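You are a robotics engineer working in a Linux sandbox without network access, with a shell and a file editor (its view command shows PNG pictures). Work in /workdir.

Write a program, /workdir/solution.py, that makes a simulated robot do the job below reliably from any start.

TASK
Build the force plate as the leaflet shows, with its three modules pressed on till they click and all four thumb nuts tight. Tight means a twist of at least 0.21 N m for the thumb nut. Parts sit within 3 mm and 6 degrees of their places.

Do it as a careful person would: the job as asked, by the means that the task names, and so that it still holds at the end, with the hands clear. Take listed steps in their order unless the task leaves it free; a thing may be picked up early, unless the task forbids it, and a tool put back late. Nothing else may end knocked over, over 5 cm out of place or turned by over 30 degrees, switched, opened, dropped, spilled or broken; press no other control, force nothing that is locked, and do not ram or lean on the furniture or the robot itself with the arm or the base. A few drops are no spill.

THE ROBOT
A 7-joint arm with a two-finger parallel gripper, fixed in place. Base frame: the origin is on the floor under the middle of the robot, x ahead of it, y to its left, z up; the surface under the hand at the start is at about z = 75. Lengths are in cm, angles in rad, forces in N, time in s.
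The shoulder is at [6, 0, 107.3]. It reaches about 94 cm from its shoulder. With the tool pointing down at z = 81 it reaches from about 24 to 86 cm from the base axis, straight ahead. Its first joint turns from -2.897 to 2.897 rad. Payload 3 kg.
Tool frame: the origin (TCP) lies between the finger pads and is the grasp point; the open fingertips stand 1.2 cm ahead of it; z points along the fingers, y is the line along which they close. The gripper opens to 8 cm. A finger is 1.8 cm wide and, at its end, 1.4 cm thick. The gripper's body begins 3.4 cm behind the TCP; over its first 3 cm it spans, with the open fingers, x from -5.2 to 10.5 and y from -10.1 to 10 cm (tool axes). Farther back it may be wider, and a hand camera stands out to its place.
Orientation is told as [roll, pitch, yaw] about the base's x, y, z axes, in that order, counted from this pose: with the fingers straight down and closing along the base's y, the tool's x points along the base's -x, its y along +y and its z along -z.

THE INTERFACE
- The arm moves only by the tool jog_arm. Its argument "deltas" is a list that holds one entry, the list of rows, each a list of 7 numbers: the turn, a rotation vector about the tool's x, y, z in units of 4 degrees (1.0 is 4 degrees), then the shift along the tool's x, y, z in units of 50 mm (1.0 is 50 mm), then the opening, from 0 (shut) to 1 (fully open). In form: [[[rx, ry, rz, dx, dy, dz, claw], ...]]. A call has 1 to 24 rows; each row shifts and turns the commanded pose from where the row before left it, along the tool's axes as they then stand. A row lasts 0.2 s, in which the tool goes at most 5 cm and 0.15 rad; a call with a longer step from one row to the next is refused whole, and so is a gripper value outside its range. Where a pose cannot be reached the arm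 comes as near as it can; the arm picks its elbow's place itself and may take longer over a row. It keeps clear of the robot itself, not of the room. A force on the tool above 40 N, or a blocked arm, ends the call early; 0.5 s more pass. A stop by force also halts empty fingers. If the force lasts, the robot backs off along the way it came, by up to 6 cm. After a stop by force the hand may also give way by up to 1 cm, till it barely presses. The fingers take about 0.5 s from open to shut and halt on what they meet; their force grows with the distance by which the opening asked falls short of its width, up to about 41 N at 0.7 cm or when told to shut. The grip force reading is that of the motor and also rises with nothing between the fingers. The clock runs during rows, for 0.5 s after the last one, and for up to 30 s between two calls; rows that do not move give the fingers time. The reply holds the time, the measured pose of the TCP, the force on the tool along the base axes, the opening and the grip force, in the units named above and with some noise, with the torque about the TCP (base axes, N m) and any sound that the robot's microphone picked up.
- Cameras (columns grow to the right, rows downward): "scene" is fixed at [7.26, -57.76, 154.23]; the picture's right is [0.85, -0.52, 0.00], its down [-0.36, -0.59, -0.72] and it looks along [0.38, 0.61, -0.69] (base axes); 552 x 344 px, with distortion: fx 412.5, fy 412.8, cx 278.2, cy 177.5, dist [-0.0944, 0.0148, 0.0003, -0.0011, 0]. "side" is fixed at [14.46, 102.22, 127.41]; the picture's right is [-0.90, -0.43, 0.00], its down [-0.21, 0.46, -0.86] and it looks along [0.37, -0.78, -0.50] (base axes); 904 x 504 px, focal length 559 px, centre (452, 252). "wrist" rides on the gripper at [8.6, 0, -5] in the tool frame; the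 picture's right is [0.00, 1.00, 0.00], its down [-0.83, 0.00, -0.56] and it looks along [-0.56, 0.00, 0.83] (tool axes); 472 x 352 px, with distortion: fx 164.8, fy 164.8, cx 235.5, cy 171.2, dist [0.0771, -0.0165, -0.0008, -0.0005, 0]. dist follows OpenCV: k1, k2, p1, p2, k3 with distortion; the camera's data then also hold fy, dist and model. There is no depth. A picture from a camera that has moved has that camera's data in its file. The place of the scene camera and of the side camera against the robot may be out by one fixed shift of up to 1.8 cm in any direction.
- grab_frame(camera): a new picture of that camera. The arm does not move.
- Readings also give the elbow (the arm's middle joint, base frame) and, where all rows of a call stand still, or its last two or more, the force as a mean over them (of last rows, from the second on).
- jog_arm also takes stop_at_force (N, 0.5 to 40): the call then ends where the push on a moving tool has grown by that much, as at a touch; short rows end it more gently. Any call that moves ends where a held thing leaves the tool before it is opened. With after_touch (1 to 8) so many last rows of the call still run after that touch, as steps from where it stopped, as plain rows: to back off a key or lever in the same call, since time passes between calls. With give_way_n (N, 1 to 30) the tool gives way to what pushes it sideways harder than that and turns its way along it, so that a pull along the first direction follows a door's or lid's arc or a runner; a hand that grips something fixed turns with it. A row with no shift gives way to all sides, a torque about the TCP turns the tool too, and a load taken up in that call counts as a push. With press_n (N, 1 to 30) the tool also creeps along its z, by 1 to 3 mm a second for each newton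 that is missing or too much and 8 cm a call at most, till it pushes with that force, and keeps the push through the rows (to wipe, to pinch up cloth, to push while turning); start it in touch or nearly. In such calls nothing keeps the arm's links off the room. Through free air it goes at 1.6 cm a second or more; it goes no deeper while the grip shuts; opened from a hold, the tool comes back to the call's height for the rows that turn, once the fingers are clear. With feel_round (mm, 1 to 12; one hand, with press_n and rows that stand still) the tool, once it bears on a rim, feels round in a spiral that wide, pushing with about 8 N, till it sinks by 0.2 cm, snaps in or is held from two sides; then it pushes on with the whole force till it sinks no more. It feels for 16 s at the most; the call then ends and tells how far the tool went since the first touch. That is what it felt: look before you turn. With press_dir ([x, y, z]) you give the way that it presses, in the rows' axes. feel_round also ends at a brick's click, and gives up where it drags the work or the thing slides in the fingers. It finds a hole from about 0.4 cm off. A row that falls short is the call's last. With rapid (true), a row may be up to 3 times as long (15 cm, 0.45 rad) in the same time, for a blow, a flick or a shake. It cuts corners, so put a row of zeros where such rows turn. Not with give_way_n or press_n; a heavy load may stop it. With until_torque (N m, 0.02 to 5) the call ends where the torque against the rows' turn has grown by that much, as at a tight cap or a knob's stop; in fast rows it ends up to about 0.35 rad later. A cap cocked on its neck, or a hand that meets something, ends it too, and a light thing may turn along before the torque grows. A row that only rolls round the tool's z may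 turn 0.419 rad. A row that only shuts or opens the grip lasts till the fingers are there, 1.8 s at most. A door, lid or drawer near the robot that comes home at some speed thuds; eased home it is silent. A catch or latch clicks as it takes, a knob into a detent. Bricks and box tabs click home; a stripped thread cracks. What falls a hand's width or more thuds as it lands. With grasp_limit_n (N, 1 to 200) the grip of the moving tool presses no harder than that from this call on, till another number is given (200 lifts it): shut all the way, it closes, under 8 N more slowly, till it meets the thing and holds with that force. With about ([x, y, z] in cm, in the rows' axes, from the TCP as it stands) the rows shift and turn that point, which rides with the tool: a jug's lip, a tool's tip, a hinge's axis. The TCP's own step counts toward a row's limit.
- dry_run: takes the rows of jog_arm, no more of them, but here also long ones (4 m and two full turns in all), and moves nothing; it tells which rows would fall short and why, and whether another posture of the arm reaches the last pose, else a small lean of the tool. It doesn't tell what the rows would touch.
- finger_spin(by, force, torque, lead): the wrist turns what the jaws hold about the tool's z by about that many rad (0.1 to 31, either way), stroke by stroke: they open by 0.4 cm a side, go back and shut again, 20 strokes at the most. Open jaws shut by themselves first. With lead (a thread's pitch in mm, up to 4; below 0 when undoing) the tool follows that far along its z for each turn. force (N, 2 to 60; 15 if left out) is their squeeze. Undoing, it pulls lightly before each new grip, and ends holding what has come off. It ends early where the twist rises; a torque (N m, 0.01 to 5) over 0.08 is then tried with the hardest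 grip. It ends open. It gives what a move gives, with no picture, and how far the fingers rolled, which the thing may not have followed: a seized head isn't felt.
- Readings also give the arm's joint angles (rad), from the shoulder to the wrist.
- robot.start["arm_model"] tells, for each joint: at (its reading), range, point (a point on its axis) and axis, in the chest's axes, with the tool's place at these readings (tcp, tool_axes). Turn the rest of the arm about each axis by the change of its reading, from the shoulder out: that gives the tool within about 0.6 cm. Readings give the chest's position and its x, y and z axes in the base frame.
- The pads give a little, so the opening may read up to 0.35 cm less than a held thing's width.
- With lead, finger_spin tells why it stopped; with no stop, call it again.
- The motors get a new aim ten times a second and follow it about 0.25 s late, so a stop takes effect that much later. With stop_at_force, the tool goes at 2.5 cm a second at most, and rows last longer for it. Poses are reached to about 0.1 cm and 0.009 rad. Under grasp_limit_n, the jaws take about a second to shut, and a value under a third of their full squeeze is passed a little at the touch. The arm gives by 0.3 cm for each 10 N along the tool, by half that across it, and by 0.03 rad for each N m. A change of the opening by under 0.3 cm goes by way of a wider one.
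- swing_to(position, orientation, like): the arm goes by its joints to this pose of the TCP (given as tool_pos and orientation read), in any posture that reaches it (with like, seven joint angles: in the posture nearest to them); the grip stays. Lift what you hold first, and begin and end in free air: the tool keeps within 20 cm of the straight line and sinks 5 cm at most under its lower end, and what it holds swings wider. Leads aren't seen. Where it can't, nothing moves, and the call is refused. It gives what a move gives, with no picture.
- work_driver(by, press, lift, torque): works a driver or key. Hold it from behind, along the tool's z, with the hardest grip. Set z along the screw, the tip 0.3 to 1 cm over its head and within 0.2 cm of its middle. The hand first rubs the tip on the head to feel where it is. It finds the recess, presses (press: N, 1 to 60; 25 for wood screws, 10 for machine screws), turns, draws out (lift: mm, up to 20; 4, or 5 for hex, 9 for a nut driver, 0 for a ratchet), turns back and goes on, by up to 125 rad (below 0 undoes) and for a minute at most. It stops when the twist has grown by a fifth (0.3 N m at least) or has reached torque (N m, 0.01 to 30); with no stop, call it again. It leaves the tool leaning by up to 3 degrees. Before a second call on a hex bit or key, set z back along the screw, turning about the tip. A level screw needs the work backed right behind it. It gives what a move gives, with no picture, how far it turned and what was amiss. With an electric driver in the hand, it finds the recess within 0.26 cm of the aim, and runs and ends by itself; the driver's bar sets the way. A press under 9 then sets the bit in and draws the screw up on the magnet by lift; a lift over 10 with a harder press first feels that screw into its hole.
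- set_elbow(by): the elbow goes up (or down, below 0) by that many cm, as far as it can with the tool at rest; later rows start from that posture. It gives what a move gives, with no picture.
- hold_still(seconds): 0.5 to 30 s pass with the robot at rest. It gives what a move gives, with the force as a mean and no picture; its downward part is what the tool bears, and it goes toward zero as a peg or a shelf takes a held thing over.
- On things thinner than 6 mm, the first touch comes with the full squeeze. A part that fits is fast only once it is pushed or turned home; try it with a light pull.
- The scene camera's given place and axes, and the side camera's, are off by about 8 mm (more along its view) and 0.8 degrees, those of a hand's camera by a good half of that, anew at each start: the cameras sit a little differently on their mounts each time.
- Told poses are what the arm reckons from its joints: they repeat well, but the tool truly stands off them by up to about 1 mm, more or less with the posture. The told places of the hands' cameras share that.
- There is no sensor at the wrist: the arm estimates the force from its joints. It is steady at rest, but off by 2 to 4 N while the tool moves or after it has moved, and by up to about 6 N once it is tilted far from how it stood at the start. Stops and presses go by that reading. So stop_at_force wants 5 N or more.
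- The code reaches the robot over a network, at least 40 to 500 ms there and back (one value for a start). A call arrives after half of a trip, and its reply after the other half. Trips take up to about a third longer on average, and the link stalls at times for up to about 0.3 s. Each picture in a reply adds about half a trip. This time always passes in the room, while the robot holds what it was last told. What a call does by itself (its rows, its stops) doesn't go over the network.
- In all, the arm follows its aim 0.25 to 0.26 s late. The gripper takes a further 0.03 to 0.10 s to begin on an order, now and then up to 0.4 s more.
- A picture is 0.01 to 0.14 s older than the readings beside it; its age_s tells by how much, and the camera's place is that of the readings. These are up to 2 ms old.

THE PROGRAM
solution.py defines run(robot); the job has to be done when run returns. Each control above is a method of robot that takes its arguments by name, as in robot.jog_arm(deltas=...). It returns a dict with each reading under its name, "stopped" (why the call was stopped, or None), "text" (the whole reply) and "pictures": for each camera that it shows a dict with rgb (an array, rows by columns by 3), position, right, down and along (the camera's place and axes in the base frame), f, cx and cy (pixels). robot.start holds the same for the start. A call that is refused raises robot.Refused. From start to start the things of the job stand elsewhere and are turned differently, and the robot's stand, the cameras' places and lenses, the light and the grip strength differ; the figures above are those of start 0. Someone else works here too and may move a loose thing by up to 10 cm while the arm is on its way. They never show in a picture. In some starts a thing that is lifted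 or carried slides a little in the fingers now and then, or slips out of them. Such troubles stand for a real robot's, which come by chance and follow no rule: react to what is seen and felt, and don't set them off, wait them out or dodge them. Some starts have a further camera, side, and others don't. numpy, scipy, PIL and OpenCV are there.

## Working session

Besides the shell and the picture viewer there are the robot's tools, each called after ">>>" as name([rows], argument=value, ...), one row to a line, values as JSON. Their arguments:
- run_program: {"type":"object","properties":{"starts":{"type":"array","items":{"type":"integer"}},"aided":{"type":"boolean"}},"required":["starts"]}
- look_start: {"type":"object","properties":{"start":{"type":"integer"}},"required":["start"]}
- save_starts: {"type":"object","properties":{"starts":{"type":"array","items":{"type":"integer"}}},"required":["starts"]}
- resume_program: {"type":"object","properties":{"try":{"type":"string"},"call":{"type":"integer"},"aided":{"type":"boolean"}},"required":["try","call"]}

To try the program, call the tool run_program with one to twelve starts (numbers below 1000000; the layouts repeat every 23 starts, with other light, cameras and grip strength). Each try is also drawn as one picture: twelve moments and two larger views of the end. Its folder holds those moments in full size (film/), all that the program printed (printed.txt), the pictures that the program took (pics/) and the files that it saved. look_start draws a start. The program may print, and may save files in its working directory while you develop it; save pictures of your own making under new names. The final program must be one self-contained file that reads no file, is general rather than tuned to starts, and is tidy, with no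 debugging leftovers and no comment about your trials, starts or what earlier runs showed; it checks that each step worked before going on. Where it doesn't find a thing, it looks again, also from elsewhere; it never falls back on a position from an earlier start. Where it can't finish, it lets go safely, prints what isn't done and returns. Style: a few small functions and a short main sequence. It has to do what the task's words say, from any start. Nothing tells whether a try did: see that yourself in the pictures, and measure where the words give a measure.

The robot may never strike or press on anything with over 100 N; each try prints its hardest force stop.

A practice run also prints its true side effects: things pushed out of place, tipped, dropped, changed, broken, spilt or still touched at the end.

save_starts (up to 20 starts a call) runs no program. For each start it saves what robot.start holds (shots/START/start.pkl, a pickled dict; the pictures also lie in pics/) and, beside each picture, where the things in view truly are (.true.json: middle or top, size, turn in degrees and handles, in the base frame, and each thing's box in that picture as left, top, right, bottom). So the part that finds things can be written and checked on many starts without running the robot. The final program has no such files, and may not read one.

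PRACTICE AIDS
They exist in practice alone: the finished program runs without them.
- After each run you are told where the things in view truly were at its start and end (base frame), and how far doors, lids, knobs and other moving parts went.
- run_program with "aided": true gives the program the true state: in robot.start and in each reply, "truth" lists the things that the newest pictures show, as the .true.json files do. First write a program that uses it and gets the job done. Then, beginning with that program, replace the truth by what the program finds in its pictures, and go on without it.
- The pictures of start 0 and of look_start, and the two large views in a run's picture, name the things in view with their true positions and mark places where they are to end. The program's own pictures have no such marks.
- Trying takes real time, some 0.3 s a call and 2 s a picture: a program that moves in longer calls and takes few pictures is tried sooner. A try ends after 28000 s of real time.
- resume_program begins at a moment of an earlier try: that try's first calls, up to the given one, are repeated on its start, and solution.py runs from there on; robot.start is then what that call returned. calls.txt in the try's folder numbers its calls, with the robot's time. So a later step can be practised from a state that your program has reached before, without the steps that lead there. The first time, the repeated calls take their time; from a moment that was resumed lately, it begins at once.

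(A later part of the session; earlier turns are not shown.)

View /tmp/a.png

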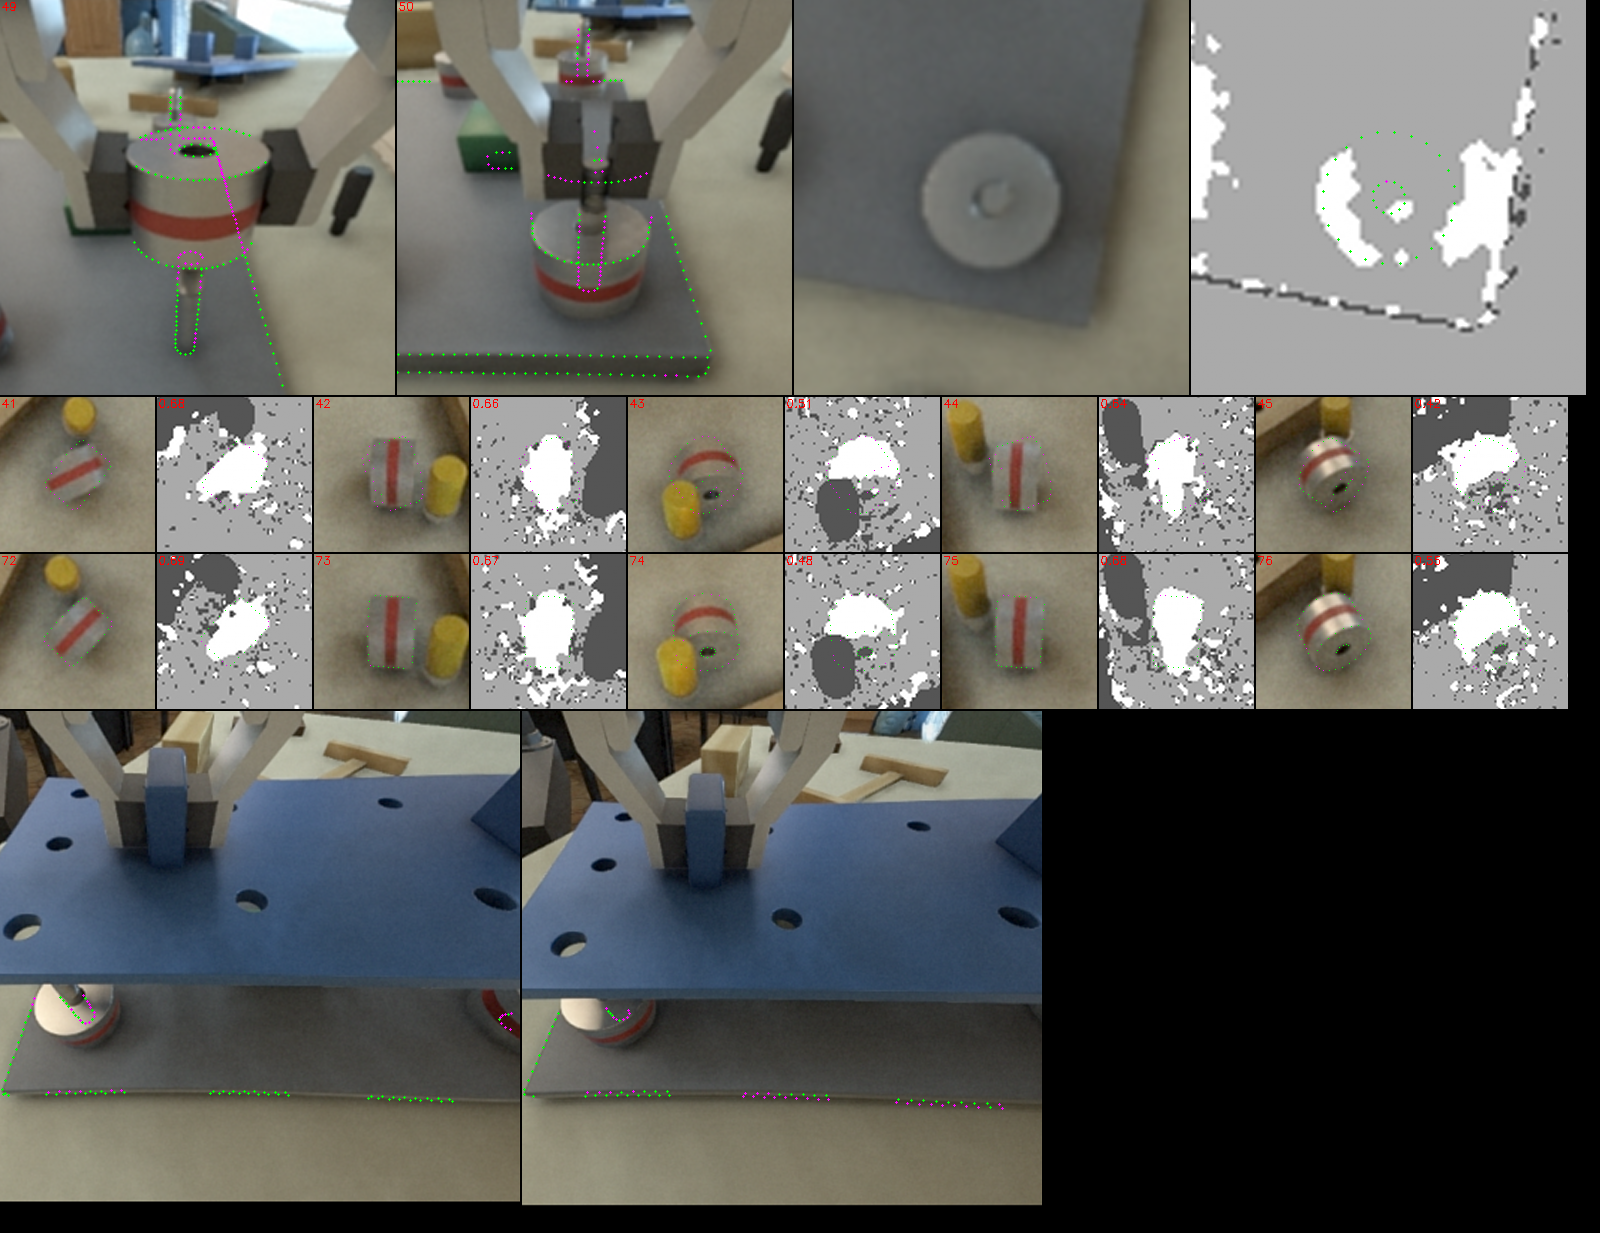

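```bash
cd /workdir && wc -l src/*.py && cat src/p1.py
```

```text
  592 src/p1.py
  251 src/p2.py
  346 src/p3.py
  241 src/p4.py
 1430 total
"""Build the force plate as its leaflet shows.

Lengths are in cm and angles in degrees. A pose is a 4 x 4 matrix in the robot's base frame;
the origin of a part is the middle of its underside.
"""
from contextlib import suppress
from dataclasses import dataclass
from functools import cached_property, lru_cache
from itertools import product, takewhile
from operator import itemgetter
from typing import NamedTuple

import cv2
import numpy as np
from numpy.linalg import inv, norm
from scipy.optimize import least_squares
from scipy.spatial.transform import Rotation

TABLE = 75.0
FIRST = itemgetter(0)


# ---------------------------------------------------------------- geometry

def shift(x=0.0, y=0.0, z=0.0):
    pose = np.eye(4)
    pose[:3, 3] = x, y, z
    return pose


def turn(x=0.0, y=0.0, z=0.0):
    pose = np.eye(4)
    pose[:3, :3] = cv2.Rodrigues(np.radians([float(x), y, z]))[0]
    return pose


def nudge(step):
    return shift(*step[:3]) @ turn(*step[3:])


def step_between(a, b):
    """The shift and the rotation vector that lead from pose a to pose b, in a's axes."""
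    pose = inv(a) @ b
    return np.r_[pose[:3, 3], Rotation.from_matrix(pose[:3, :3]).as_rotvec(degrees=True)]


def apply(pose, points):
    return np.asarray(points) @ pose[:3, :3].T + pose[:3, 3]


def heading(vector):
    return np.degrees(np.arctan2(vector[1], vector[0]))


def unit(vectors):
    return vectors / (norm(vectors, axis=-1, keepdims=True) + 1e-12)


def swing(a, b):
    """The shortest rotation vector that takes direction a to direction b."""
    axis = np.cross(a, b)
    return unit(axis) * heading((np.dot(a, b), norm(axis)))


class Prism:
    """A convex upright prism. One without height is a mark: the rim of a hole or socket."""

    def __init__(self, outline, bottom, top, smooth=False):
        self.smooth, self.mark, self.sides = smooth, top == bottom, len(outline)
        n, i = self.sides, np.arange(len(outline))
        j = (i + 1) % n
        outward = unit((outline[j] - outline) @ [[0, -1, 0], [1, 0, 0]])
        self.normals = np.vstack([outward, [0, 0, 1], [0, 0, -1]])
        self.offsets = np.r_[(outward[:, :2] * outline).sum(1), top, -bottom]
        self.corners = np.c_[np.tile(outline, (2, 1)), np.repeat([top, bottom], n)]
        self.edges = self.corners[np.r_[np.c_[i, j], np.c_[i, j] + n, np.c_[j, j + n]]]
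        self.edge_faces = np.c_[np.tile(i, 3), np.r_[np.repeat([n, n + 1], n), j]]

    def edges_facing(self, eye):
        front = (self.normals @ eye > self.offsets)[self.edge_faces]
        seen = front.any(1)
        if self.smooth:
            seen[2 * self.sides:] &= ~front[2 * self.sides:].all(1)
        if self.mark:
            seen[self.sides:] = False
            seen &= self.facing(eye) > 0
        return self.edges[seen]

    def facing(self, eye):
        """From -1 to 1: how squarely a mark faces the eye. Those at height 0 are on the underside."""
        middle = self.corners.mean(0)
        return unit(eye - middle)[2] * (1 if middle[2] else -1)

    def hides(self, eye, points, margin):
        slope = (points - eye) @ self.normals.T + 1e-12
        crossing = (self.offsets + margin - self.normals @ eye) / slope
        enter = np.where(slope < 0, crossing, 0).max(1, initial=0)
        leave = np.where(slope > 0, crossing, 1).min(1, initial=1)
        return (enter < leave) & (not self.mark)


def box(length, width, bottom, top, x=0.0, y=0.0):
    square = np.array([[1, 1], [-1, 1], [-1, -1], [1, -1]])
    return Prism(square * [length / 2, width / 2] + [x, y], bottom, top)


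def rod(width, bottom, top, x=0.0, y=0.0, sides=24):
    angles = (np.arange(sides) + 0.5) * 2 * np.pi / sides
    outline = np.c_[np.cos(angles), np.sin(angles)] * width / 2 + [x, y]
    return Prism(outline, bottom, top, smooth=True)


def hole(width, z, x=0.0, y=0.0):
    return rod(width, z, z, x, y, sides=12)


# ---------------------------------------------------------------- the kit

# Tests on the logarithms of brightness (v), red/green (r) and blue/green (b), less the table's.
COLOURS = {
    "table": lambda v, r, b: (v > -0.75) & (abs(r + 0.5 * b) < 0.025) & (b > -0.13) & (b < 0.06),
    "shade": lambda v, r, b: (v > -0.9) & (v < -0.17) & (abs(r + 0.5 * b) < 0.08) & (b > 0.2 * v - 0.08) & (b < 0.01),
    "paper": lambda v, r, b: (v > -0.25) & (r + 0.5 * b > 0.035) & (abs(r - 0.07) < 0.05) & (abs(b) < 0.07),
    "grey": lambda v, r, b: (v > -1.0) & (v < -0.1) & (r < -0.02) & (b > 0.1) & (b < 0.28),
    "blue": lambda v, r, b: (r < -0.05) & (b > 0.28),
    "green": lambda v, r, b: (v > -1.2) & (r < -0.2) & (b < 0.1),
    "orange": lambda v, r, b: (r + 0.2 * b > 0.19) & (b < -0.3),
    "yellow": lambda v, r, b: (r + 0.2 * b < 0.19) & (r > -0.1) & (r + 0.55 * b < -0.09),
    "wood": lambda v, r, b: (v > -1.1) & (abs(r + 0.55 * b) < 0.075) & (b < -0.11) & (b > -0.5),
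    "brown": lambda v, r, b: (v < -0.4) & (r > 0.1) & (r + 0.55 * b > 0.075) & (b > -0.35),
    "black": lambda v, r, b: ((v < -0.85) & (abs(r) < 0.14) & (abs(b - 0.05) < 0.22)
                              & ((b > 0.02) | (v < 0.62 * cv2.erode(v, np.ones((15, 15)))))),
    "white": lambda v, r, b: (v > -0.3) & (b + 0.6 * r > 0.042) & (abs(r) < 0.12) & (b > 0),
    "red": lambda v, r, b: (r > 0.4) & (b > -0.35),
    "steel": lambda v, r, b: (v > -1.2) & (r + 0.6 * b > 0.025) & (r > -0.045) & (b > -0.15),
}
# How tall a thing of each colour stands on the table.
HEIGHTS = {"steel": 2.2, "white": 2.6, "grey": 1.2, "brown": 1.2, "green": 1.8, "wood": 2.6,
           "yellow": 3.0, "orange": 3.0, "black": 3.7, "blue": 4.0, "table": 0.0, "shade": 0.0}

STUDS = list(product((-10.5, 10.5), (-4.2, 4.2)))
SENSOR_HOLES = [(-10.5, 0.0), (10.5, 0.0)]
PEG_HOLES = list(product((-3.6, 3.6), (-3.05, 3.05)))
FACES = (turn(), turn(y=90), turn(x=180), turn(x=90))
ON_TABLE = (2, 2, 0.03, 0.2, 0.2, 20)
ANY_WAY = (2, 2, 2, 10, 10, 20)


@dataclass(eq=False)
class Kind:
    name: str
    colour: str
    shape: list                 # prisms; the first one has the colour
    grips: tuple = ()           # (x, z, heading of the closing line, width), the best first
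    entry: float = 0.0          # how far it sinks once it has met its stud, hole or fence
    faces: tuple = FACES        # the ways it can come to rest, upright first
    play: tuple = ON_TABLE      # how freely it shifts and turns where it lies
    aslant: float = 51.0        # how far the fingers may lean against it as it is put in
    thread: float = 0.0         # how far above its seat it rests till it is screwed down
    round: bool = False
    slender: bool = False       # it may lie as well as stand
    clicks: bool = False

    def __post_init__(self):
        self.middle, self.size = self.shape[0].corners.mean(0), np.ptp(self.shape[0].corners, axis=0)
        self.corners = np.vstack([prism.corners for prism in self.shape])
        self.bounds = [(self.corners.min(0) + self.corners.max(0)) / 2], np.ptp([self.corners], axis=1) / 2
        self.rests = [shift(z=max(-self.lowest(face), 0)) @ face for face in self.faces[:4 - self.round]]
        self.spins = [turn(z=angle) for angle in range(0, 360, 15 if self.round else 180)]

    def lowest(self, pose):
        return apply(pose, self.corners)[:, 2].min()

    def moved(self, pose, motion):
        """The pose after a motion about the part's middle, in the robot's axes."""
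        middle = shift(*apply(pose, self.middle))
        return middle @ motion @ inv(middle) @ pose

    def settling(self, pose):
        """The rotation vector that takes the part onto its nearest face."""
        ups = [pose[:3, :3] @ (rest @ spin)[2, :3] for rest in self.rests for spin in self.spins]
        return swing(max(ups, key=itemgetter(2)), (0, 0, 1))


class Step(NamedTuple):
    kind: Kind
    host: Kind                  # what carries the part
    seat: np.ndarray            # its pose there


LEAFLET = Kind("leaflet", "paper", [box(30.2, 42, -0.2, 0, x=16.4)], faces=(turn(y=-60),))
BASE = Kind("base", "grey",
            [box(27, 19, 0.3, 1.2), box(3.32, 1.31, 1.2, 1.98, 0, 2),
             box(3.84, 1.06, 1.2, 1.98, -4.2, -7.4), box(1.86, 1.48, 1.2, 1.98, 4.2, -7.4)]
            + [rod(0.74, 1.2, 5.2, x, y + 2, sides=12) for x, y in STUDS])
AMPLIFIER = Kind("amplifier module", "green", [box(5, 3.6, 0, 1.8), box(3.4, 1.4, 0, 0)],
                 ((0, 1.5, 90, 3.6), (0, 1.5, 0, 5.0)), entry=0.8, clicks=True)
BATTERY = Kind("battery module", "orange", [box(5.2, 2.6, 0, 3), box(3.9, 1.15, 0, 0)],
               ((0, 2.2, 0, 5.2), (0, 2.2, 90, 2.6)), entry=0.8, clicks=True)
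RADIO = Kind("radio module", "white", [box(3.4, 2.6, 0, 2.6), box(1.95, 1.55, 0, 0)],
             ((0, 2.0, 0, 3.4), (0, 2.0, 90, 2.6)), entry=0.8, clicks=True)
RING = Kind("load ring", "steel", [rod(3.4, 0, 2.2), hole(0.85, 2.2), hole(0.85, 0)],
            ((0, 1.5, 0, 3.4),), entry=4.0, round=True)
DECK = Kind("deck plate", "blue",
            [box(25, 11.6, 0, 0.6)] + [box(1.2, 3, 0.6, 3.2, x) for x in (-6.35, 6.35)]
            + [hole(0.9, 0.6, x, y) for x, y in STUDS + SENSOR_HOLES + PEG_HOLES],
            ((-6.35, 2.1, 0, 1.2), (6.35, 2.1, 0, 1.2)), entry=1.8, faces=(shift(z=2.2),), play=ANY_WAY)
NUT = Kind("thumb nut", "yellow", [rod(2.96, 0.5, 1.6), rod(1.8, 0, 0.5), hole(0.85, 1.6), hole(0.85, 0)],
           ((0, 1.5, 0, 2.9),), entry=0.45, aslant=3, thread=0.78, round=True)
SENSOR = Kind("vibration sensor", "yellow", [rod(1.62, 1.65, 4.2), rod(1.9, 1.2, 1.65), rod(0.75, 0, 1.2)],
              ((0, 3.3, 0, 1.65),), entry=1.2, faces=(turn(), turn(y=93), turn(x=180)),
              aslant=100, round=True, slender=True)
PEG = Kind("fence peg", "black", [rod(1.38, 1.3, 3.62), rod(0.75, 0, 1.3)],
           ((0, 2.9, 0, 1.35),), entry=1.3, aslant=100, round=True, slender=True)
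BOARD = Kind("backing board", "brown", [box(11.2, 4.4, 0, 1.2)], ((0, 1.5, 90, 4.4),), entry=2.6)
PINE = Kind("pine test piece", "wood", [box(11.2, 4.4, 0, 4.4)], ((0, 3.2, 90, 4.4), (0, 4.5, 90, 4.4)), entry=1.4)

HOSTS = {BASE: np.eye(4), DECK: shift(0, 2, 3.4)}
THREAD_PITCH = 0.125
TIGHT = 0.21                    # N m

# The leaflet's steps, in their order.
STEPS = ([Step(AMPLIFIER, BASE, shift(0, 2, 1.2))]
         + [Step(RING, BASE, shift(x, y + 2, 1.2)) for x, y in STUDS]
         + [Step(DECK, BASE, HOSTS[DECK])]
         + [Step(NUT, DECK, shift(x, y, 0.6)) for x, y in STUDS]
         + [Step(SENSOR, DECK, shift(x, y, -0.6)) for x, y in SENSOR_HOLES]
         + [Step(PEG, DECK, shift(x, y, -0.7)) for x, y in PEG_HOLES]
         + [Step(BOARD, DECK, shift(z=0.6)), Step(PINE, DECK, shift(z=1.8))]
         + [Step(BATTERY, BASE, shift(-4.2, -7.4, 1.2)), Step(RADIO, BASE, shift(4.2, -7.4, 1.2))])


# ---------------------------------------------------------------- seeing

CAMERA = shift(8.63, 0, -5.09) @ turn(y=-34.2) @ turn(z=90)


def fingers(gap):
    """Prisms that cover the gripper in a picture, in the tool's frame."""
    return [box(4.2, 20.2, -5, -3.3)] + [prism for side in (-1, 1)
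            for prism in (box(2.1, 1.8, -0.9, 1.2, 0, side * (gap / 2 + 0.7)),
                          box(2.1, 1.8, -1.8, -0.6, 0, side * (gap / 2 + 1.4)),
                          box(2.4, 2.0, -4.0, -1.4, 0, side * (gap / 2 + 1.8)))]


@lru_cache(maxsize=None)
def pixel_rays(rows, columns, fx, fy, cx, cy, distortion):
    pixels = np.dstack(np.meshgrid(np.arange(columns) + 0.5, np.arange(rows) + 0.5))
    matrix = np.array([[fx, 0, cx], [0, fy, cy], [0, 0, 1]])
    flat = cv2.undistortPoints(pixels.reshape(-1, 1, 2), matrix, np.array(distortion))
    return np.dstack([flat.reshape(rows, columns, 2), np.ones((rows, columns))])


def grown(mask, pixels):
    return cv2.dilate(np.uint8(mask), np.ones((2 * pixels + 1,) * 2)) > 0


class View:
    """A picture of the wrist camera, with the poses of the camera and of the tool."""

    def __init__(self, picture, gap, correction, table_tone=None):
        self.told = shift(*picture["position"])
        axes = np.transpose([picture[axis] for axis in ("right", "down", "along")])
        self.told[:3, :3] = Rotation.from_matrix(axes).as_matrix()
        self.tool = self.told @ inv(CAMERA)
        self.lens = (picture["f"], picture.get("fy", picture["f"]), picture["cx"], picture["cy"],
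                     tuple(picture.get("dist", np.zeros(5))))
        self.rgb = np.float32(picture["rgb"])
        self.size = np.array(self.rgb.shape[1::-1])
        self.fingers = fingers(gap)
        self.table_tone = table_tone
        self.off_base = False       # where the picture is known not to show the base
        self.correct(correction)

    def correct(self, correction):
        self.camera = self.told @ correction
        self.open = ~self.cover(self.fingers, self.tool)
        self.labels = {}

    def pixels(self, points):
        fx, fy, cx, cy, (k1, k2, p1, p2, _) = self.lens
        local = (points - self.camera[:3, 3]) @ self.camera[:3, :3]
        x, y = local[:, :2].T / np.maximum(local[:, 2], 0.1)
        r = np.minimum(x * x + y * y, 4)
        gain = 1 + k1 * r + k2 * r * r
        return np.transpose([(x * gain + 2 * p1 * x * y + p2 * (r + 2 * x * x)) * fx + cx - 0.5,
                             (y * gain + 2 * p2 * x * y + p1 * (r + 2 * y * y)) * fy + cy - 0.5])

    @cached_property
    def slopes(self):
        """For each pixel, how far its ray runs while it sinks by 1 cm."""
        rays = pixel_rays(*self.rgb.shape[:2], *self.lens) @ self.camera[:3, :3].T
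        return np.float32(rays / np.maximum(-rays[..., 2:], 1e-3))

    def ground(self, where, z):
        """The points at height z that the pixels show."""
        return self.camera[:3, 3] + self.slopes[where] * np.expand_dims(self.camera[2, 3] - z, -1)

    def outline(self, prism, pose):
        return cv2.convexHull(np.float32(self.pixels(apply(pose, prism.corners))).clip(-2000, 2000))[:, 0]

    def cover(self, shape, pose):
        mask = np.zeros(self.rgb.shape[:2], np.uint8)
        for prism in shape:
            cv2.fillConvexPoly(mask, np.int32(self.outline(prism, pose).round()), 1)
        return mask > 0

    @cached_property
    def tones(self):
        """Brightness and hue of each pixel against the table around it."""
        log = np.log(cv2.GaussianBlur(self.rgb, (0, 0), 0.7) + 8)
        tone = log @ np.float32([[0, 1, 0], [1, -1, -1], [0, 0, 1]])
        plain = cv2.morphologyEx(log, cv2.MORPH_GRADIENT, np.ones((5, 5))).max(2) < 0.08
        plain &= self.open & (norm(self.slopes, axis=2) < 2.2)
        if self.table_tone is None:
            bright = tone[..., 0] > np.percentile(tone[plain][:, 0], 95) - 0.25
            self.table_tone = np.median(tone[plain & bright], axis=0)
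        table = self.table_tone
        for tolerance in ((0.45, 0.03, 0.06), (0.15, 0.02, 0.04)):
            weight = plain & (abs(tone - table) < tolerance).all(2)
            usual = np.median(tone[weight], axis=0) if weight.sum() > 500 else self.table_tone
            sums = cv2.blur(cv2.blur(np.dstack([tone, weight]) * weight[..., None], (71, 71)), (71, 71))
            table = (sums[..., :3] + 0.01 * usual) / (sums[..., 3:] + 0.01)
        return cv2.split(np.float32(tone - table))

    def shows(self, colour):
        mask = COLOURS[colour](*self.tones) & self.open
        if colour == "steel":
            mask |= self.shows("red") | self.shows("grey") & self.off_base
        return mask

    def label(self, colour):
        """Per pixel: 0 hidden, 1 something else, 2 a surface that parts lie on, 3 this colour."""
        if colour not in self.labels:
            own = cv2.medianBlur(np.uint8(self.shows(colour)), 3)
            backdrop = self.shows("table") | self.shows("grey") | self.shows("blue")
            self.labels[colour] = np.uint8(np.where(own, 3, 1 + backdrop) * self.open)
        return self.labels[colour]


def overlap(view, kind, pose):
    """From 0 to 1: how well the part's outline matches a patch of its colour."""
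    if (apply(inv(view.camera) @ pose, kind.shape[0].corners)[:, 2] < 2).any():
        return 0.0
    outline = view.outline(kind.shape[0], pose)
    area = cv2.contourArea(outline)
    rim = int(np.clip(0.3 * area ** 0.5, 2, 12))
    low, high = np.int32(np.clip([outline.min(0) - rim, outline.max(0) + rim + 2], 0, view.size))
    if (high <= low).any():
        return 0.0
    zone = np.zeros((high - low)[::-1], np.uint8)
    spokes = outline - (outline.min(0) + outline.max(0)) / 2
    polygon = np.int32((outline - 0.5 * spokes / norm(spokes, axis=1, keepdims=True) - low) * 16)
    cv2.polylines(zone, [polygon], True, 4, 2 * rim, shift=4)
    cv2.fillConvexPoly(zone, polygon, 8, shift=4)
    zone += view.label(kind.colour)[low[1]:high[1], low[0]:high[0]]
    _, around, inside = np.bincount(zone.ravel(), minlength=12).reshape(3, 4)
    match = inside[3] / (max(inside[1:].sum(), 0.6 * area) + around[3] + 1)
    return match * min(1.0, around[2] / (0.4 * around[1:].sum() + 1))


def climb(score, pose, kind, play=None):
    """Shift and turn a part, in ever smaller steps, while its score rises: (score, pose)."""
    stride = np.r_[[kind.size.max() / 6] * 3, 8, 8, 8] * (np.array(play or kind.play) > 1)
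    if kind.round and abs(pose[2, 2]) > 0.9:
        stride[5] = 0
    steps = [sign * step for step in np.diag(stride) if step.any() for sign in (1, -1)]
    best = score(pose)
    for scale in 0.5 ** np.arange(6 if kind.size.max() > 20 else 4):
        improved = True
        while improved:
            improved = False
            for step in steps:
                trial = kind.moved(pose, nudge(step * scale))
                value = score(trial)
                if value > best:
                    best, pose, improved = value, trial, True
    return best, pose


def spot(view, kind, radius=80, floor=lambda point: TABLE, fallen=False):
    """Rough (score, pose) for each patch of colour that could be a part of this kind."""
    found = []
    own = np.uint8(view.label(kind.colour) == 3)
    for contour in cv2.findContours(own, cv2.RETR_EXTERNAL, cv2.CHAIN_APPROX_SIMPLE)[0]:
        if cv2.contourArea(contour) < 2 * np.sort(kind.size)[1:].prod():
            continue
        patch = cv2.drawContours(np.zeros_like(own), [contour], 0, 1, -1)
        depth = cv2.distanceTransform(np.pad(patch, 1), cv2.DIST_L2, 3)[1:-1, 1:-1]
        core = depth > 0.8 * depth.max()
        for rest in kind.rests if fallen else kind.rests[:1 + kind.slender]:
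            middle = apply(rest, kind.middle)
            z = floor(view.ground(core, TABLE + 2).mean(0))
            point = np.median(view.ground(core, z + middle[2]), axis=0)
            if norm((point - view.camera[:3, 3])[:2]) > radius:
                continue
            yaws = range(0, 360, 20) if abs(rest[2, 2]) < 0.9 else [0] if kind.round else range(0, 180, 20)
            trials = [shift(*point) @ turn(z=yaw) @ shift(*-middle) @ rest for yaw in yaws]
            scores = [overlap(view, kind, trial) for trial in trials]
            if max(scores) > 0.15:
                found.append(climb(lambda pose: overlap(view, kind, pose), trials[np.argmax(scores)], kind))
    return sorted(found, key=FIRST, reverse=True)


def edge_points(view, shape, pose, others):
    """Points on the edges that the camera can see, in the part's frame, and their directions."""
    eye = apply(inv(pose), view.camera[:3, 3])
    start, end = np.vstack([prism.edges_facing(eye) for prism in shape]).transpose(1, 0, 2)
    lengths = norm(view.pixels(apply(pose, start)) - view.pixels(apply(pose, end)), axis=1)
    counts = np.int32(np.clip(lengths / 2.5, 1, 60))
    along = np.repeat(end - start, counts, axis=0)
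    share = np.concatenate([(np.arange(count) + 0.5) / count for count in counts])
    points = np.repeat(start, counts, axis=0) + along * share[:, None]
    pixels = view.pixels(apply(pose, points))
    seen = (pixels > 5).all(1) & (pixels < view.size - (6, 18)).all(1)
    blinds = [(shape, pose, -0.03), (view.fingers, view.tool, 0)]
    for prisms, place, margin in blinds + [(kind.shape, place, 0.2) for kind, place in others]:
        local = inv(place) @ pose
        for prism in prisms:
            seen &= ~prism.hides(apply(local, eye), apply(local, points), margin)
    return points[seen], along[seen]


def find_edges(view, shape, pose, others, reach):
    """Search the picture across each edge point: (points, pixels found, normals, weights)."""
    points, along = edge_points(view, shape, pose, others)
    pixels = view.pixels(apply(pose, points))
    tangent = unit(view.pixels(apply(pose, points + 1e-3 * along)) - pixels)
    normal = tangent @ [[0, 1], [-1, 0]]
    across, beside = (abs(axis @ pixels.T - (axis * pixels).sum(1)[:, None]) for axis in (normal, tangent))
    alone = ~((across < 3) & (beside < 1.5) & (across > 0.5 * beside + 0.2)).any(1)
    points, pixels, tangent, normal = points[alone], pixels[alone], tangent[alone], normal[alone]
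    if not len(points):
        return points, pixels, normal, np.zeros(0)
    offsets = np.arange(-reach - 1, reach + 1.01, 0.25)
    lines = pixels[:, None] + offsets[:, None] * normal[:, None]
    profile = np.mean([cv2.remap(view.rgb, np.float32(lines + k * tangent[:, None]), None, cv2.INTER_CUBIC)
                       for k in (-0.9, 0, 0.9)], axis=0).clip(4) ** 1.5
    change = profile[:, 6:] - profile[:, :-6]
    contrast = norm(1.8 * change - 0.8 * change.mean(2, keepdims=True), axis=2)
    contrast *= 5.3 / profile.mean((1, 2))[:, None] ** (2 / 3)
    before, here, after, offsets = contrast[:, :-2], contrast[:, 1:-1], contrast[:, 2:], offsets[4:-4]
    peaks = here * ((here > before) & (here >= after) & (here > 8))
    best = np.arange(len(points)), (peaks * np.exp(-0.5 * (offsets / reach) ** 2)).argmax(1)
    fine = ((before - after)[best] / ((before - 2 * here + after)[best] - 1e-6)).clip(-1, 1) / 8
    return points, pixels + normal * (offsets[best[1]] + fine)[:, None], normal, np.minimum(peaks[best] / 30, 1)


def misses(view, pose, edges):
    points, pixels, normal, _ = edges
    return ((view.pixels(apply(pose, points)) - pixels) * normal).sum(1)


def fit(views, kind, pose, play, axes=np.eye(4), others=(), reaches=(6, 4, 2.5, 2)):
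    """Lay the part's edges on those in the pictures: (share of the edges that match, pose).

    play tells how far it may shift along and turn about each of the given axes.
    """
    pivot = axes.copy()
    pivot[:3, 3] = apply(pose, kind.middle)
    rest, x = inv(pivot) @ pose, np.zeros(6)

    def placed(x):
        return pivot @ nudge(x * play) @ rest

    def errors(x):
        return np.concatenate([0.5 * x] + [misses(view, placed(x), found) * found[3] for view, found in edges])

    for reach in reaches:
        edges = [(view, find_edges(view, kind.shape, placed(x), others, reach)) for view in views]
        x = least_squares(errors, x, loss="soft_l1", f_scale=reach / 5, max_nfev=15).x
    hits = np.concatenate([(abs(misses(view, placed(x), found)) < 1) & (found[3] > 0) for view, found in edges])
    return hits.sum() / (len(hits) + 3), placed(x)


def refit(views, kind, pose, play, others=()):
    """Like fit, for a part that may be a centimetre or two from the given pose."""
    return max((fit(views, kind, pose, play, others=others, reaches=reaches)
                for reaches in ((5, 3, 2), (20, 12, 7, 4, 2))), key=FIRST)


def hollows(views, kind, pose):
    """From 0 to 1, for each hole or socket in sight: how clearly it is darker than its surroundings."""
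    found = []
    for mark in (prism for prism in kind.shape if prism.mark and kind is not DECK):
        facing, view = max(((mark.facing(apply(inv(pose), view.camera[:3, 3])), view) for view in views), key=FIRST)
        if facing > 0.4:
            rims = mark.corners * (0.3, 0.3, 1), mark.corners + 0.5 * unit(mark.corners * (1, 1, 0))
            pixels = np.float32([view.pixels(apply(pose, rim)) for rim in rims])
            inner, outer = np.median(cv2.remap(view.rgb, pixels, None, cv2.INTER_LINEAR).mean(2), axis=1) + 1
            found.append(np.clip(2.2 * (1 - inner / outer), 0, 1))
    return found


def drilled(view, kind, pose):
    """Whether there are dark holes within the outline, as in the wooden rack."""
    inside = cv2.erode(np.uint8(view.cover(kind.shape, pose) & view.open), np.ones((13, 13)))
    dark = cv2.morphologyEx(view.tones[0], cv2.MORPH_BLACKHAT, np.ones((13, 13))) > 0.7
    return (dark & inside).sum() > 0.005 * inside.sum()


def recognise(view, kind, radius, floor, fallen):
    """(score, pose) for the parts of this kind in a view, judged by their colour and their edges."""
    found = []
    for score, rough in spot(view, kind, radius, floor, fallen)[:20 if fallen else 10]:
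        for half in (0, 180) if abs(rough[2, 2]) < 0.5 else (0,):
            edges, pose = fit([view], kind, kind.moved(rough, turn(z=half)), kind.play,
                              reaches=(8, 5, 3, 2) if kind is DECK else (3, 2))
            for darkness in hollows([view], kind, pose):
                edges = (edges + 2 * darkness) / 3
            if kind is PINE and drilled(view, kind, pose):
                edges /= 4
            found.append((edges * (score + overlap(view, kind, pose)) / 2, pose))
    found.sort(key=FIRST, reverse=True)
    middles = [apply(pose, kind.middle) for _, pose in found]
    return [item for k, item in enumerate(found) if all(norm((middles[k] - other)[:2]) > 1.8 for other in middles[:k])]


def study(views, kind, guess, floor):
    """(score, pose) of a part that may lie or lean any way, from views all round it."""
    def silhouette(pose):
        return np.mean([overlap(view, kind, pose) for view in views])

    def likelihood(edges, pose):
        handy = pose[:3, 2] @ unit((0, 0, 3 * TABLE) - pose[:3, 3])
        odd = np.interp(kind.lowest(pose) - floor, (-0.6, 0, 0.6), (10, 0, 5)) + (norm(kind.settling(pose)) > 8)
        return silhouette(pose) + edges + 0.5 * np.mean(hollows(views, kind, pose) or 0.5) + 0.04 * (handy - odd)

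    def fitted(rough, roll):
        edges, pose = fit(views, kind, rough @ centre @ turn(x=roll) @ inv(centre), ANY_WAY)
        return edges, pose @ turn(z=heading(-pose[2]) * kind.round)

    centre, middle = shift(*kind.middle), shift(*apply(climb(silhouette, guess, kind, ANY_WAY)[1], kind.middle))
    trials = sorted((middle @ turn(z=yaw) @ turn(y=pitch) @ turn(x=roll) @ inv(centre)
                     for yaw, pitch, roll in product(range(0, 360, 30), (0, 45, 90), (0, 45, 90))), key=silhouette)
    roughs = sorted((climb(silhouette, trial, kind, ANY_WAY) for trial in trials[:-30:-3]), key=FIRST)[-3:]
    rolls = (0,) if kind is DECK else (0, 90, 180, 270)
    edges, pose = max((fitted(rough, roll) for _, rough in roughs + [(0, guess)] for roll in rolls),
                      key=lambda item: likelihood(*item))
    level = norm(kind.settling(pose)) < 8 and kind.size.max() < 10
    return edges * silhouette(pose), kind.moved(pose, turn(*kind.settling(pose) * level))


def right_way_round(views, base):
    def agreement(pose):
        return sum(fit([view], BASE, pose, [1] * 5 + [3], reaches=(12, 8, 5, 3))[0] for view in views)

    return max((base, base @ turn(z=180)), key=agreement)


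def calibrate(views, base):
    """Find how the camera truly sits on the hand from views of the base: (correction, base)."""
    play = np.array([0.5, 0.5, 0.5, 0.5, 0.5, 0.5, 2, 2, 10])

    def placed(x):
        step = x * play
        for view in views:
            view.camera = view.told @ nudge(step[:6])
        return base @ shift(*step[6:8]) @ turn(z=step[8])

    def errors(x):
        pose = placed(x)
        return np.concatenate([0.5 * x] + [misses(view, pose, found) * found[3] for view, found in edges])

    x = np.zeros(9)
    for reach in (3, 2):
        pose, edges = placed(x), []
        for view in views:
            rough = climb(lambda trial: overlap(view, BASE, trial), pose, BASE)[1]
            close = fit([view], BASE, rough, [1] * 5 + [3], reaches=(12, 8, 5, 3))[1]
            edges.append((view, find_edges(view, BASE.shape, close, (), reach)))
        x = least_squares(errors, x, loss="soft_l1", f_scale=reach / 5).x
    return nudge((x * play)[:6]), placed(x)


def find_leaflet(views, near):
    """(score, pose) of the leaflet, which leans back from the robot somewhere on the table."""
    def votes(view):
        paper = cv2.medianBlur(np.uint8(view.shows("paper")), 3)
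        sheet = cv2.morphologyEx(paper, cv2.MORPH_CLOSE, np.ones((25, 25)))
        ink = cv2.morphologyEx(view.tones[0], cv2.MORPH_BLACKHAT, np.ones((9, 9))) * sheet > 0.15
        printed = sheet & grown(ink, 8)
        return (1.5 * printed - 0.5 - 0.5 * view.shows("table")) * view.open

    def score(pose):
        return sum(vote[view.cover(LEAFLET.shape, pose)].sum() for view, vote in voters)

    voters = [(view, votes(view)) for view in views]
    trials = [turn(z=heading(near) + side) @ shift(distance, 0, TABLE) @ turn(z=yaw) @ LEAFLET.rests[0]
              for side, distance, yaw in product(range(-48, 49, 8), range(55, 110, 8), (-25, 0, 25))]
    trials.sort(key=score, reverse=True)
    return max((climb(score, trial, LEAFLET) for trial in trials[:6]), key=FIRST)
```

```bash
cd /workdir && cat src/p2.py
```

```text
# ---------------------------------------------------------------- planning

SHOULDER = np.array([6.0, 0.0, 107.3])
DOWN = turn(y=180)
CRUISE = TABLE + 14             # here the tool and its load pass over everything but the leaflet
SKYLINE = TABLE + 7.1           # only the leaflet and the test piece, once in place, stand higher
LEANS = range(-30, 51, 10)      # how far the hand can lean over the table, about its closing line
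TWISTS = (-90, 180)             # the easy range of the hand's heading against the arm's
DETOUR = 8                      # the cost of setting a part down to take it anew
BARRED = 1000                   # the cost of a pose that must not be taken


def to_polar(tool):
    """Azimuth, radius and height about the shoulder, twist, and two angles of lean."""
    spoke = tool[:2, 3] - SHOULDER[:2]
    local = turn(z=-heading(spoke)) @ tool
    lean = swing((0, 0, -1), local[:3, 2])
    twist = heading(-(turn(*-lean) @ local)[:, 0])
    return np.array([heading(spoke), norm(spoke), tool[2, 3], (twist + 135) % 360 - 135, *lean[:2]])


def from_polar(azimuth, radius, z, twist=0.0, lean_x=0.0, lean_y=0.0):
    place = shift(*SHOULDER[:2]) @ turn(z=azimuth) @ shift(radius, 0, z)
    return place @ turn(lean_x, lean_y) @ turn(z=twist) @ DOWN


@lru_cache(maxsize=None)
def hand_boxes(gap):
    """Centres and half sizes of boxes round the fingers (the first six), gripper, camera and wrist."""
    spans = [((-0.9, side * gap / 2, back), (0.9, side * (gap / 2 + thickness), front))
             for back, front, thickness in ((-0.6, 1.2, 1.4), (-1.5, -0.6, 2.0), (-3.4, -1.5, 2.6))
             for side in (-1, 1)]
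    spans += [((-2.1, -10.1, -6), (2.1, 10.1, -3.4)), ((-3.1, -10.3, -10), (3.1, 10.3, -6)),
              ((-5.3, -1.7, -7.8), (-2, 1.7, -4.4)), ((7.4, -1.8, -7), (10.3, 1.8, -4.6)),
              ((2, -1.8, -10.5), (11, 1.8, -6)), ((-4.6, -4.6, -16), (4.6, 4.6, -10)),
              ((-6.5, -6.5, -29), (6.5, 6.5, -15))]
    return np.mean(spans, axis=1), np.ptp(spans, axis=1) / 2


def distances(points, pose, boxes):
    """How far each point is from the nearest of the boxes; below zero if it is inside."""
    beyond = abs(apply(inv(pose), points)[:, None] - boxes[0]) - boxes[1]
    return (norm(beyond.clip(0), axis=2) + beyond.max(2).clip(None, 0)).min(1)


def lows(pose, boxes):
    """The height of each box's lowest corner."""
    return apply(pose, boxes[0])[:, 2] - boxes[1] @ abs(pose[2, :3])


def tip_height(tool, opening):
    return tool[2, 3] - abs(tool[2, :3]) @ (0.9, opening / 2 + 1, 1.2)


def crowding(clutter, tool, opening):
    """The cost of bringing the hand down to this pose among loose things."""
    room = np.min([distances(clutter, shift(z=z) @ tool, hand_boxes(opening)) for z in (0, 1.5)], axis=0)
    lack = np.sort((0.7 - room).clip(0) ** 2)
    return lack.sum() + 8 * lack[-4:].sum()


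def strain(tool):
    """The cost of a pose that stretches or folds the arm, or winds the wrist up."""
    line = apply(tool, (0, 0, -20.7)) - SHOULDER
    along = line @ tool[:3, 2]
    wrist = along, np.sqrt(line @ line - along ** 2) - 8.8
    stretch, wound = norm(wrist), abs(to_polar(tool)[3] - np.mean(TWISTS))
    if not 21 < stretch < 71.6 or wound > 162:
        return BARRED
    bend = heading(wrist) - 12 - np.degrees(np.arccos((stretch ** 2 + 39.3 ** 2 - 32.7 ** 2) / (78.6 * stretch)))
    return (0.3 * max(stretch - 68, 0) ** 2 + 0.1 * max(28 - stretch, 0) ** 2
            + 0.005 * max(5 - bend, 0) ** 2 + (wound / 140) ** 6 + BARRED * (bend < -28))


def surface(shape, pose):
    """Points on the tops of the prisms, at most about 1 cm apart."""
    points = []
    for prism in (prism for prism in shape if not prism.mark):
        if prism.smooth:
            points.append(prism.corners[:prism.sides:2])
        else:
            low, high = prism.corners.min(0), prism.corners.max(0)
            xs, ys = (np.linspace(low[k], high[k], int(high[k] - low[k]) + 2) for k in (0, 1))
            points.append(list(product(xs, ys, [high[2]])))
    return apply(pose, np.vstack(points))


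@dataclass
class Grasp:
    kind: Kind
    tool: np.ndarray            # where the tool takes the part
    held: np.ndarray            # the part's pose in the tool's frame
    width: float
    opening: float
    cost: float


def closing_lines(kind, pose):
    """(cost, point, direction, width) for each way of closing the fingers on a part at this pose."""
    if pose[2, 2] > 0.9:
        return [(0.3 * rank, apply(pose, (x, 0, z)), (pose @ spin @ turn(z=line))[:3, 0], width)
                for rank, (x, z, line, width) in enumerate(kind.grips) for spin in kind.spins]
    point = apply(pose, (0, 0, kind.grips[0][1]) if kind.slender else kind.middle)
    return [(0, point, sign * pose[:3, axis], kind.size[axis]) for axis in ([1] if kind.round else range(3))
            for sign in (1, -1) if abs(pose[2, axis]) < 0.6 and kind.size[axis] < 6]


def grasps(kind, pose, floor):
    """The ways to take a part that rests at this pose on a surface of this height, plainest first.

    A lean about the closing line stays in the grip. A skew across it, or a place to one side
    of the part, is taken up by the part as the fingers shut.
    """
    def cost(line, lean, skew, room, side):
        return line[0] + 0.08 * abs(lean) + 0.8 * abs(skew) + 1.5 * (1.6 - room) + 6 * abs(side)

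    sides = (0,) if kind.slender and pose[2, 2] > 0.9 else (0, -1, 1)
    styles = product(closing_lines(kind, pose), LEANS, range(-24, 25, 4), (1.6, 0.8), sides)
    for style in sorted(styles, key=lambda style: cost(*style)):
        (_, point, line, width), lean, skew, room, side = style
        tool, across = shift(*point), unit(np.cross(line, (0, 0, -1)))
        tool[:3, :3] = np.transpose([across, line, np.cross(across, line)]) @ turn(y=lean)[:3, :3]
        needed = width + room + 0.04 * abs(skew)
        aslant, opening = tool @ shift(y=side * (8 - needed) / 2) @ turn(x=skew), 8.0 if side else needed
        lift = shift(z=max(floor + 0.3 - tip_height(aslant, opening), 0))
        if lift[2, 3] < (0.9 if pose[2, 2] > 0.9 else 1.3):
            yield Grasp(kind, lift @ aslant, inv(lift @ tool) @ pose, width, opening, cost(*style))


def route(start, goal, height, widest):
    """Tool poses up to a height, round the shoulder within a radius, and down to the goal."""
    first, last = to_polar(start), to_polar(goal)
    stops = np.array([first, first, first, last, last, last])
    stops[1:5, 2] = stops[1:5, 2].clip(height)
    stops[2:4, 1] = stops[2:4, 1].clip(None, widest)
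    poses = []
    for a, b in zip(stops, stops[1:]):
        azimuth, radius, z, twist, *lean = b - a
        length = norm([np.radians(azimuth) * max(a[1], b[1]), radius, z])
        count = int(np.ceil(max(length / 4, norm([azimuth + twist, *lean]) / 7.5) - 0.05))
        poses += [from_polar(*state) for state in np.linspace(a, b, count + 1)[1:]]
    return poses[:-1] + [goal]


# ---------------------------------------------------------------- moving

class Setback(Exception):
    """A step went wrong and may be tried again."""


class Moved(Setback):
    """Somebody has moved the part."""


class Missing(Exception):
    """A part is nowhere to be seen."""


class Arm:
    def __init__(self, robot):
        self.robot = robot
        self.reading = robot.start
        self.aim = self.tool        # the commanded pose, about which the tool hunts a little
        self.opening = 8.0
        self.load = None            # the grasp of what is in the hand
        self.sounds = ""

    @property
    def tool(self):
        rotation = Rotation.from_euler("xyz", self.reading["orientation"]).as_rotvec(degrees=True)
        return shift(*self.reading["tool_pos"]) @ turn(*rotation) @ DOWN

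    @property
    def gap(self):
        return self.reading["finger_gap"]

    @property
    def twist(self):
        return to_polar(self.aim)[3]

    @property
    def other_twist(self):
        return self.twist + (90 if self.twist < np.mean(TWISTS) else -90)

    def rows(self, steps):
        return [[[float(value) for value in (*step[3:] / 4, *step[:3] / 5, self.opening / 8)] for step in steps]]

    def jog(self, steps, **options):
        """Run steps in the tool's axes; tell why they were stopped, if they were."""
        for first in range(0, len(steps), 24):
            self.reading = self.robot.jog_arm(deltas=self.rows(steps[first:first + 24]), **options)
            self.sounds += str(self.reading.get("heard", ""))
            for step in steps[first:first + 24]:
                self.aim = self.aim @ nudge(step)
            error, stopped = step_between(self.aim, self.tool), self.reading["stopped"]
            astray = stopped or norm(error[:3]) > 0.25 or norm(error[3:]) > 1.5
            self.aim = self.tool if astray else self.aim @ nudge(0.25 * error)
            if self.load and self.gap < 0.4:
                self.load = None
                raise Setback("it slipped out of the fingers")
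            if stopped:
                break
        return stopped

    def follow(self, poses, speed=24.0, **options):
        steps, start = [], self.aim
        for goal in poses:
            whole = step_between(start, goal)
            count = int(max(norm(whole[:3]) / (0.2 * speed), norm(whole[3:]) / 8.4)) + 1
            steps += [step_between(nudge(whole * k / count), nudge(whole * (k + 1) / count)) for k in range(count)]
            start = goal
        return self.jog(steps, **options)

    def can_follow(self, poses):
        poses = [self.aim] + poses[::-(len(poses) // 24 + 1)][::-1]
        steps = [step_between(a, b) for a, b in zip(poses, poses[1:])]
        return "would fall short" not in self.robot.dry_run(deltas=self.rows(steps))

    def rise(self, height, speed=10):
        self.follow([shift(z=height) @ self.aim], speed)

    def lower(self, goal, force, speed=2.5):
        """Go down to the goal unless something is in the way; how far it stayed short."""
        self.follow([goal], speed, stop_at_force=force)
        return self.tool[2, 3] - goal[2, 3]

    def set_opening(self, opening):
        self.opening = min(opening, 8.0)
        self.jog(np.zeros((1, 6)))

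    def release(self):
        self.load = None
        self.set_opening(self.gap + 0.9)
        self.rise(5)

    def press(self, force, steps=np.zeros((4, 6)), **options):
        """Push straight down with this force, then take the push off; the tool's height at its deepest."""
        self.jog(steps, press_n=force, press_dir=(-self.tool[2, :3]).tolist(), **options)
        deepest = self.tool
        if not self.reading["stopped"]:
            self.rise(0.03 * force)
        self.aim[2, 3] = deepest[2, 3]
        return deepest[2, 3]

    def twist_to(self, twist, sink=0.0, **options):
        """Roll about the tool's own axis, sinking by so much for each full turn."""
        angle = self.twist - twist
        count = int(abs(angle) / 23.5) + 1
        return self.jog(np.tile([0, 0, sink * angle / 360, 0, 0, angle], (count, 1)) / count, **options)
```

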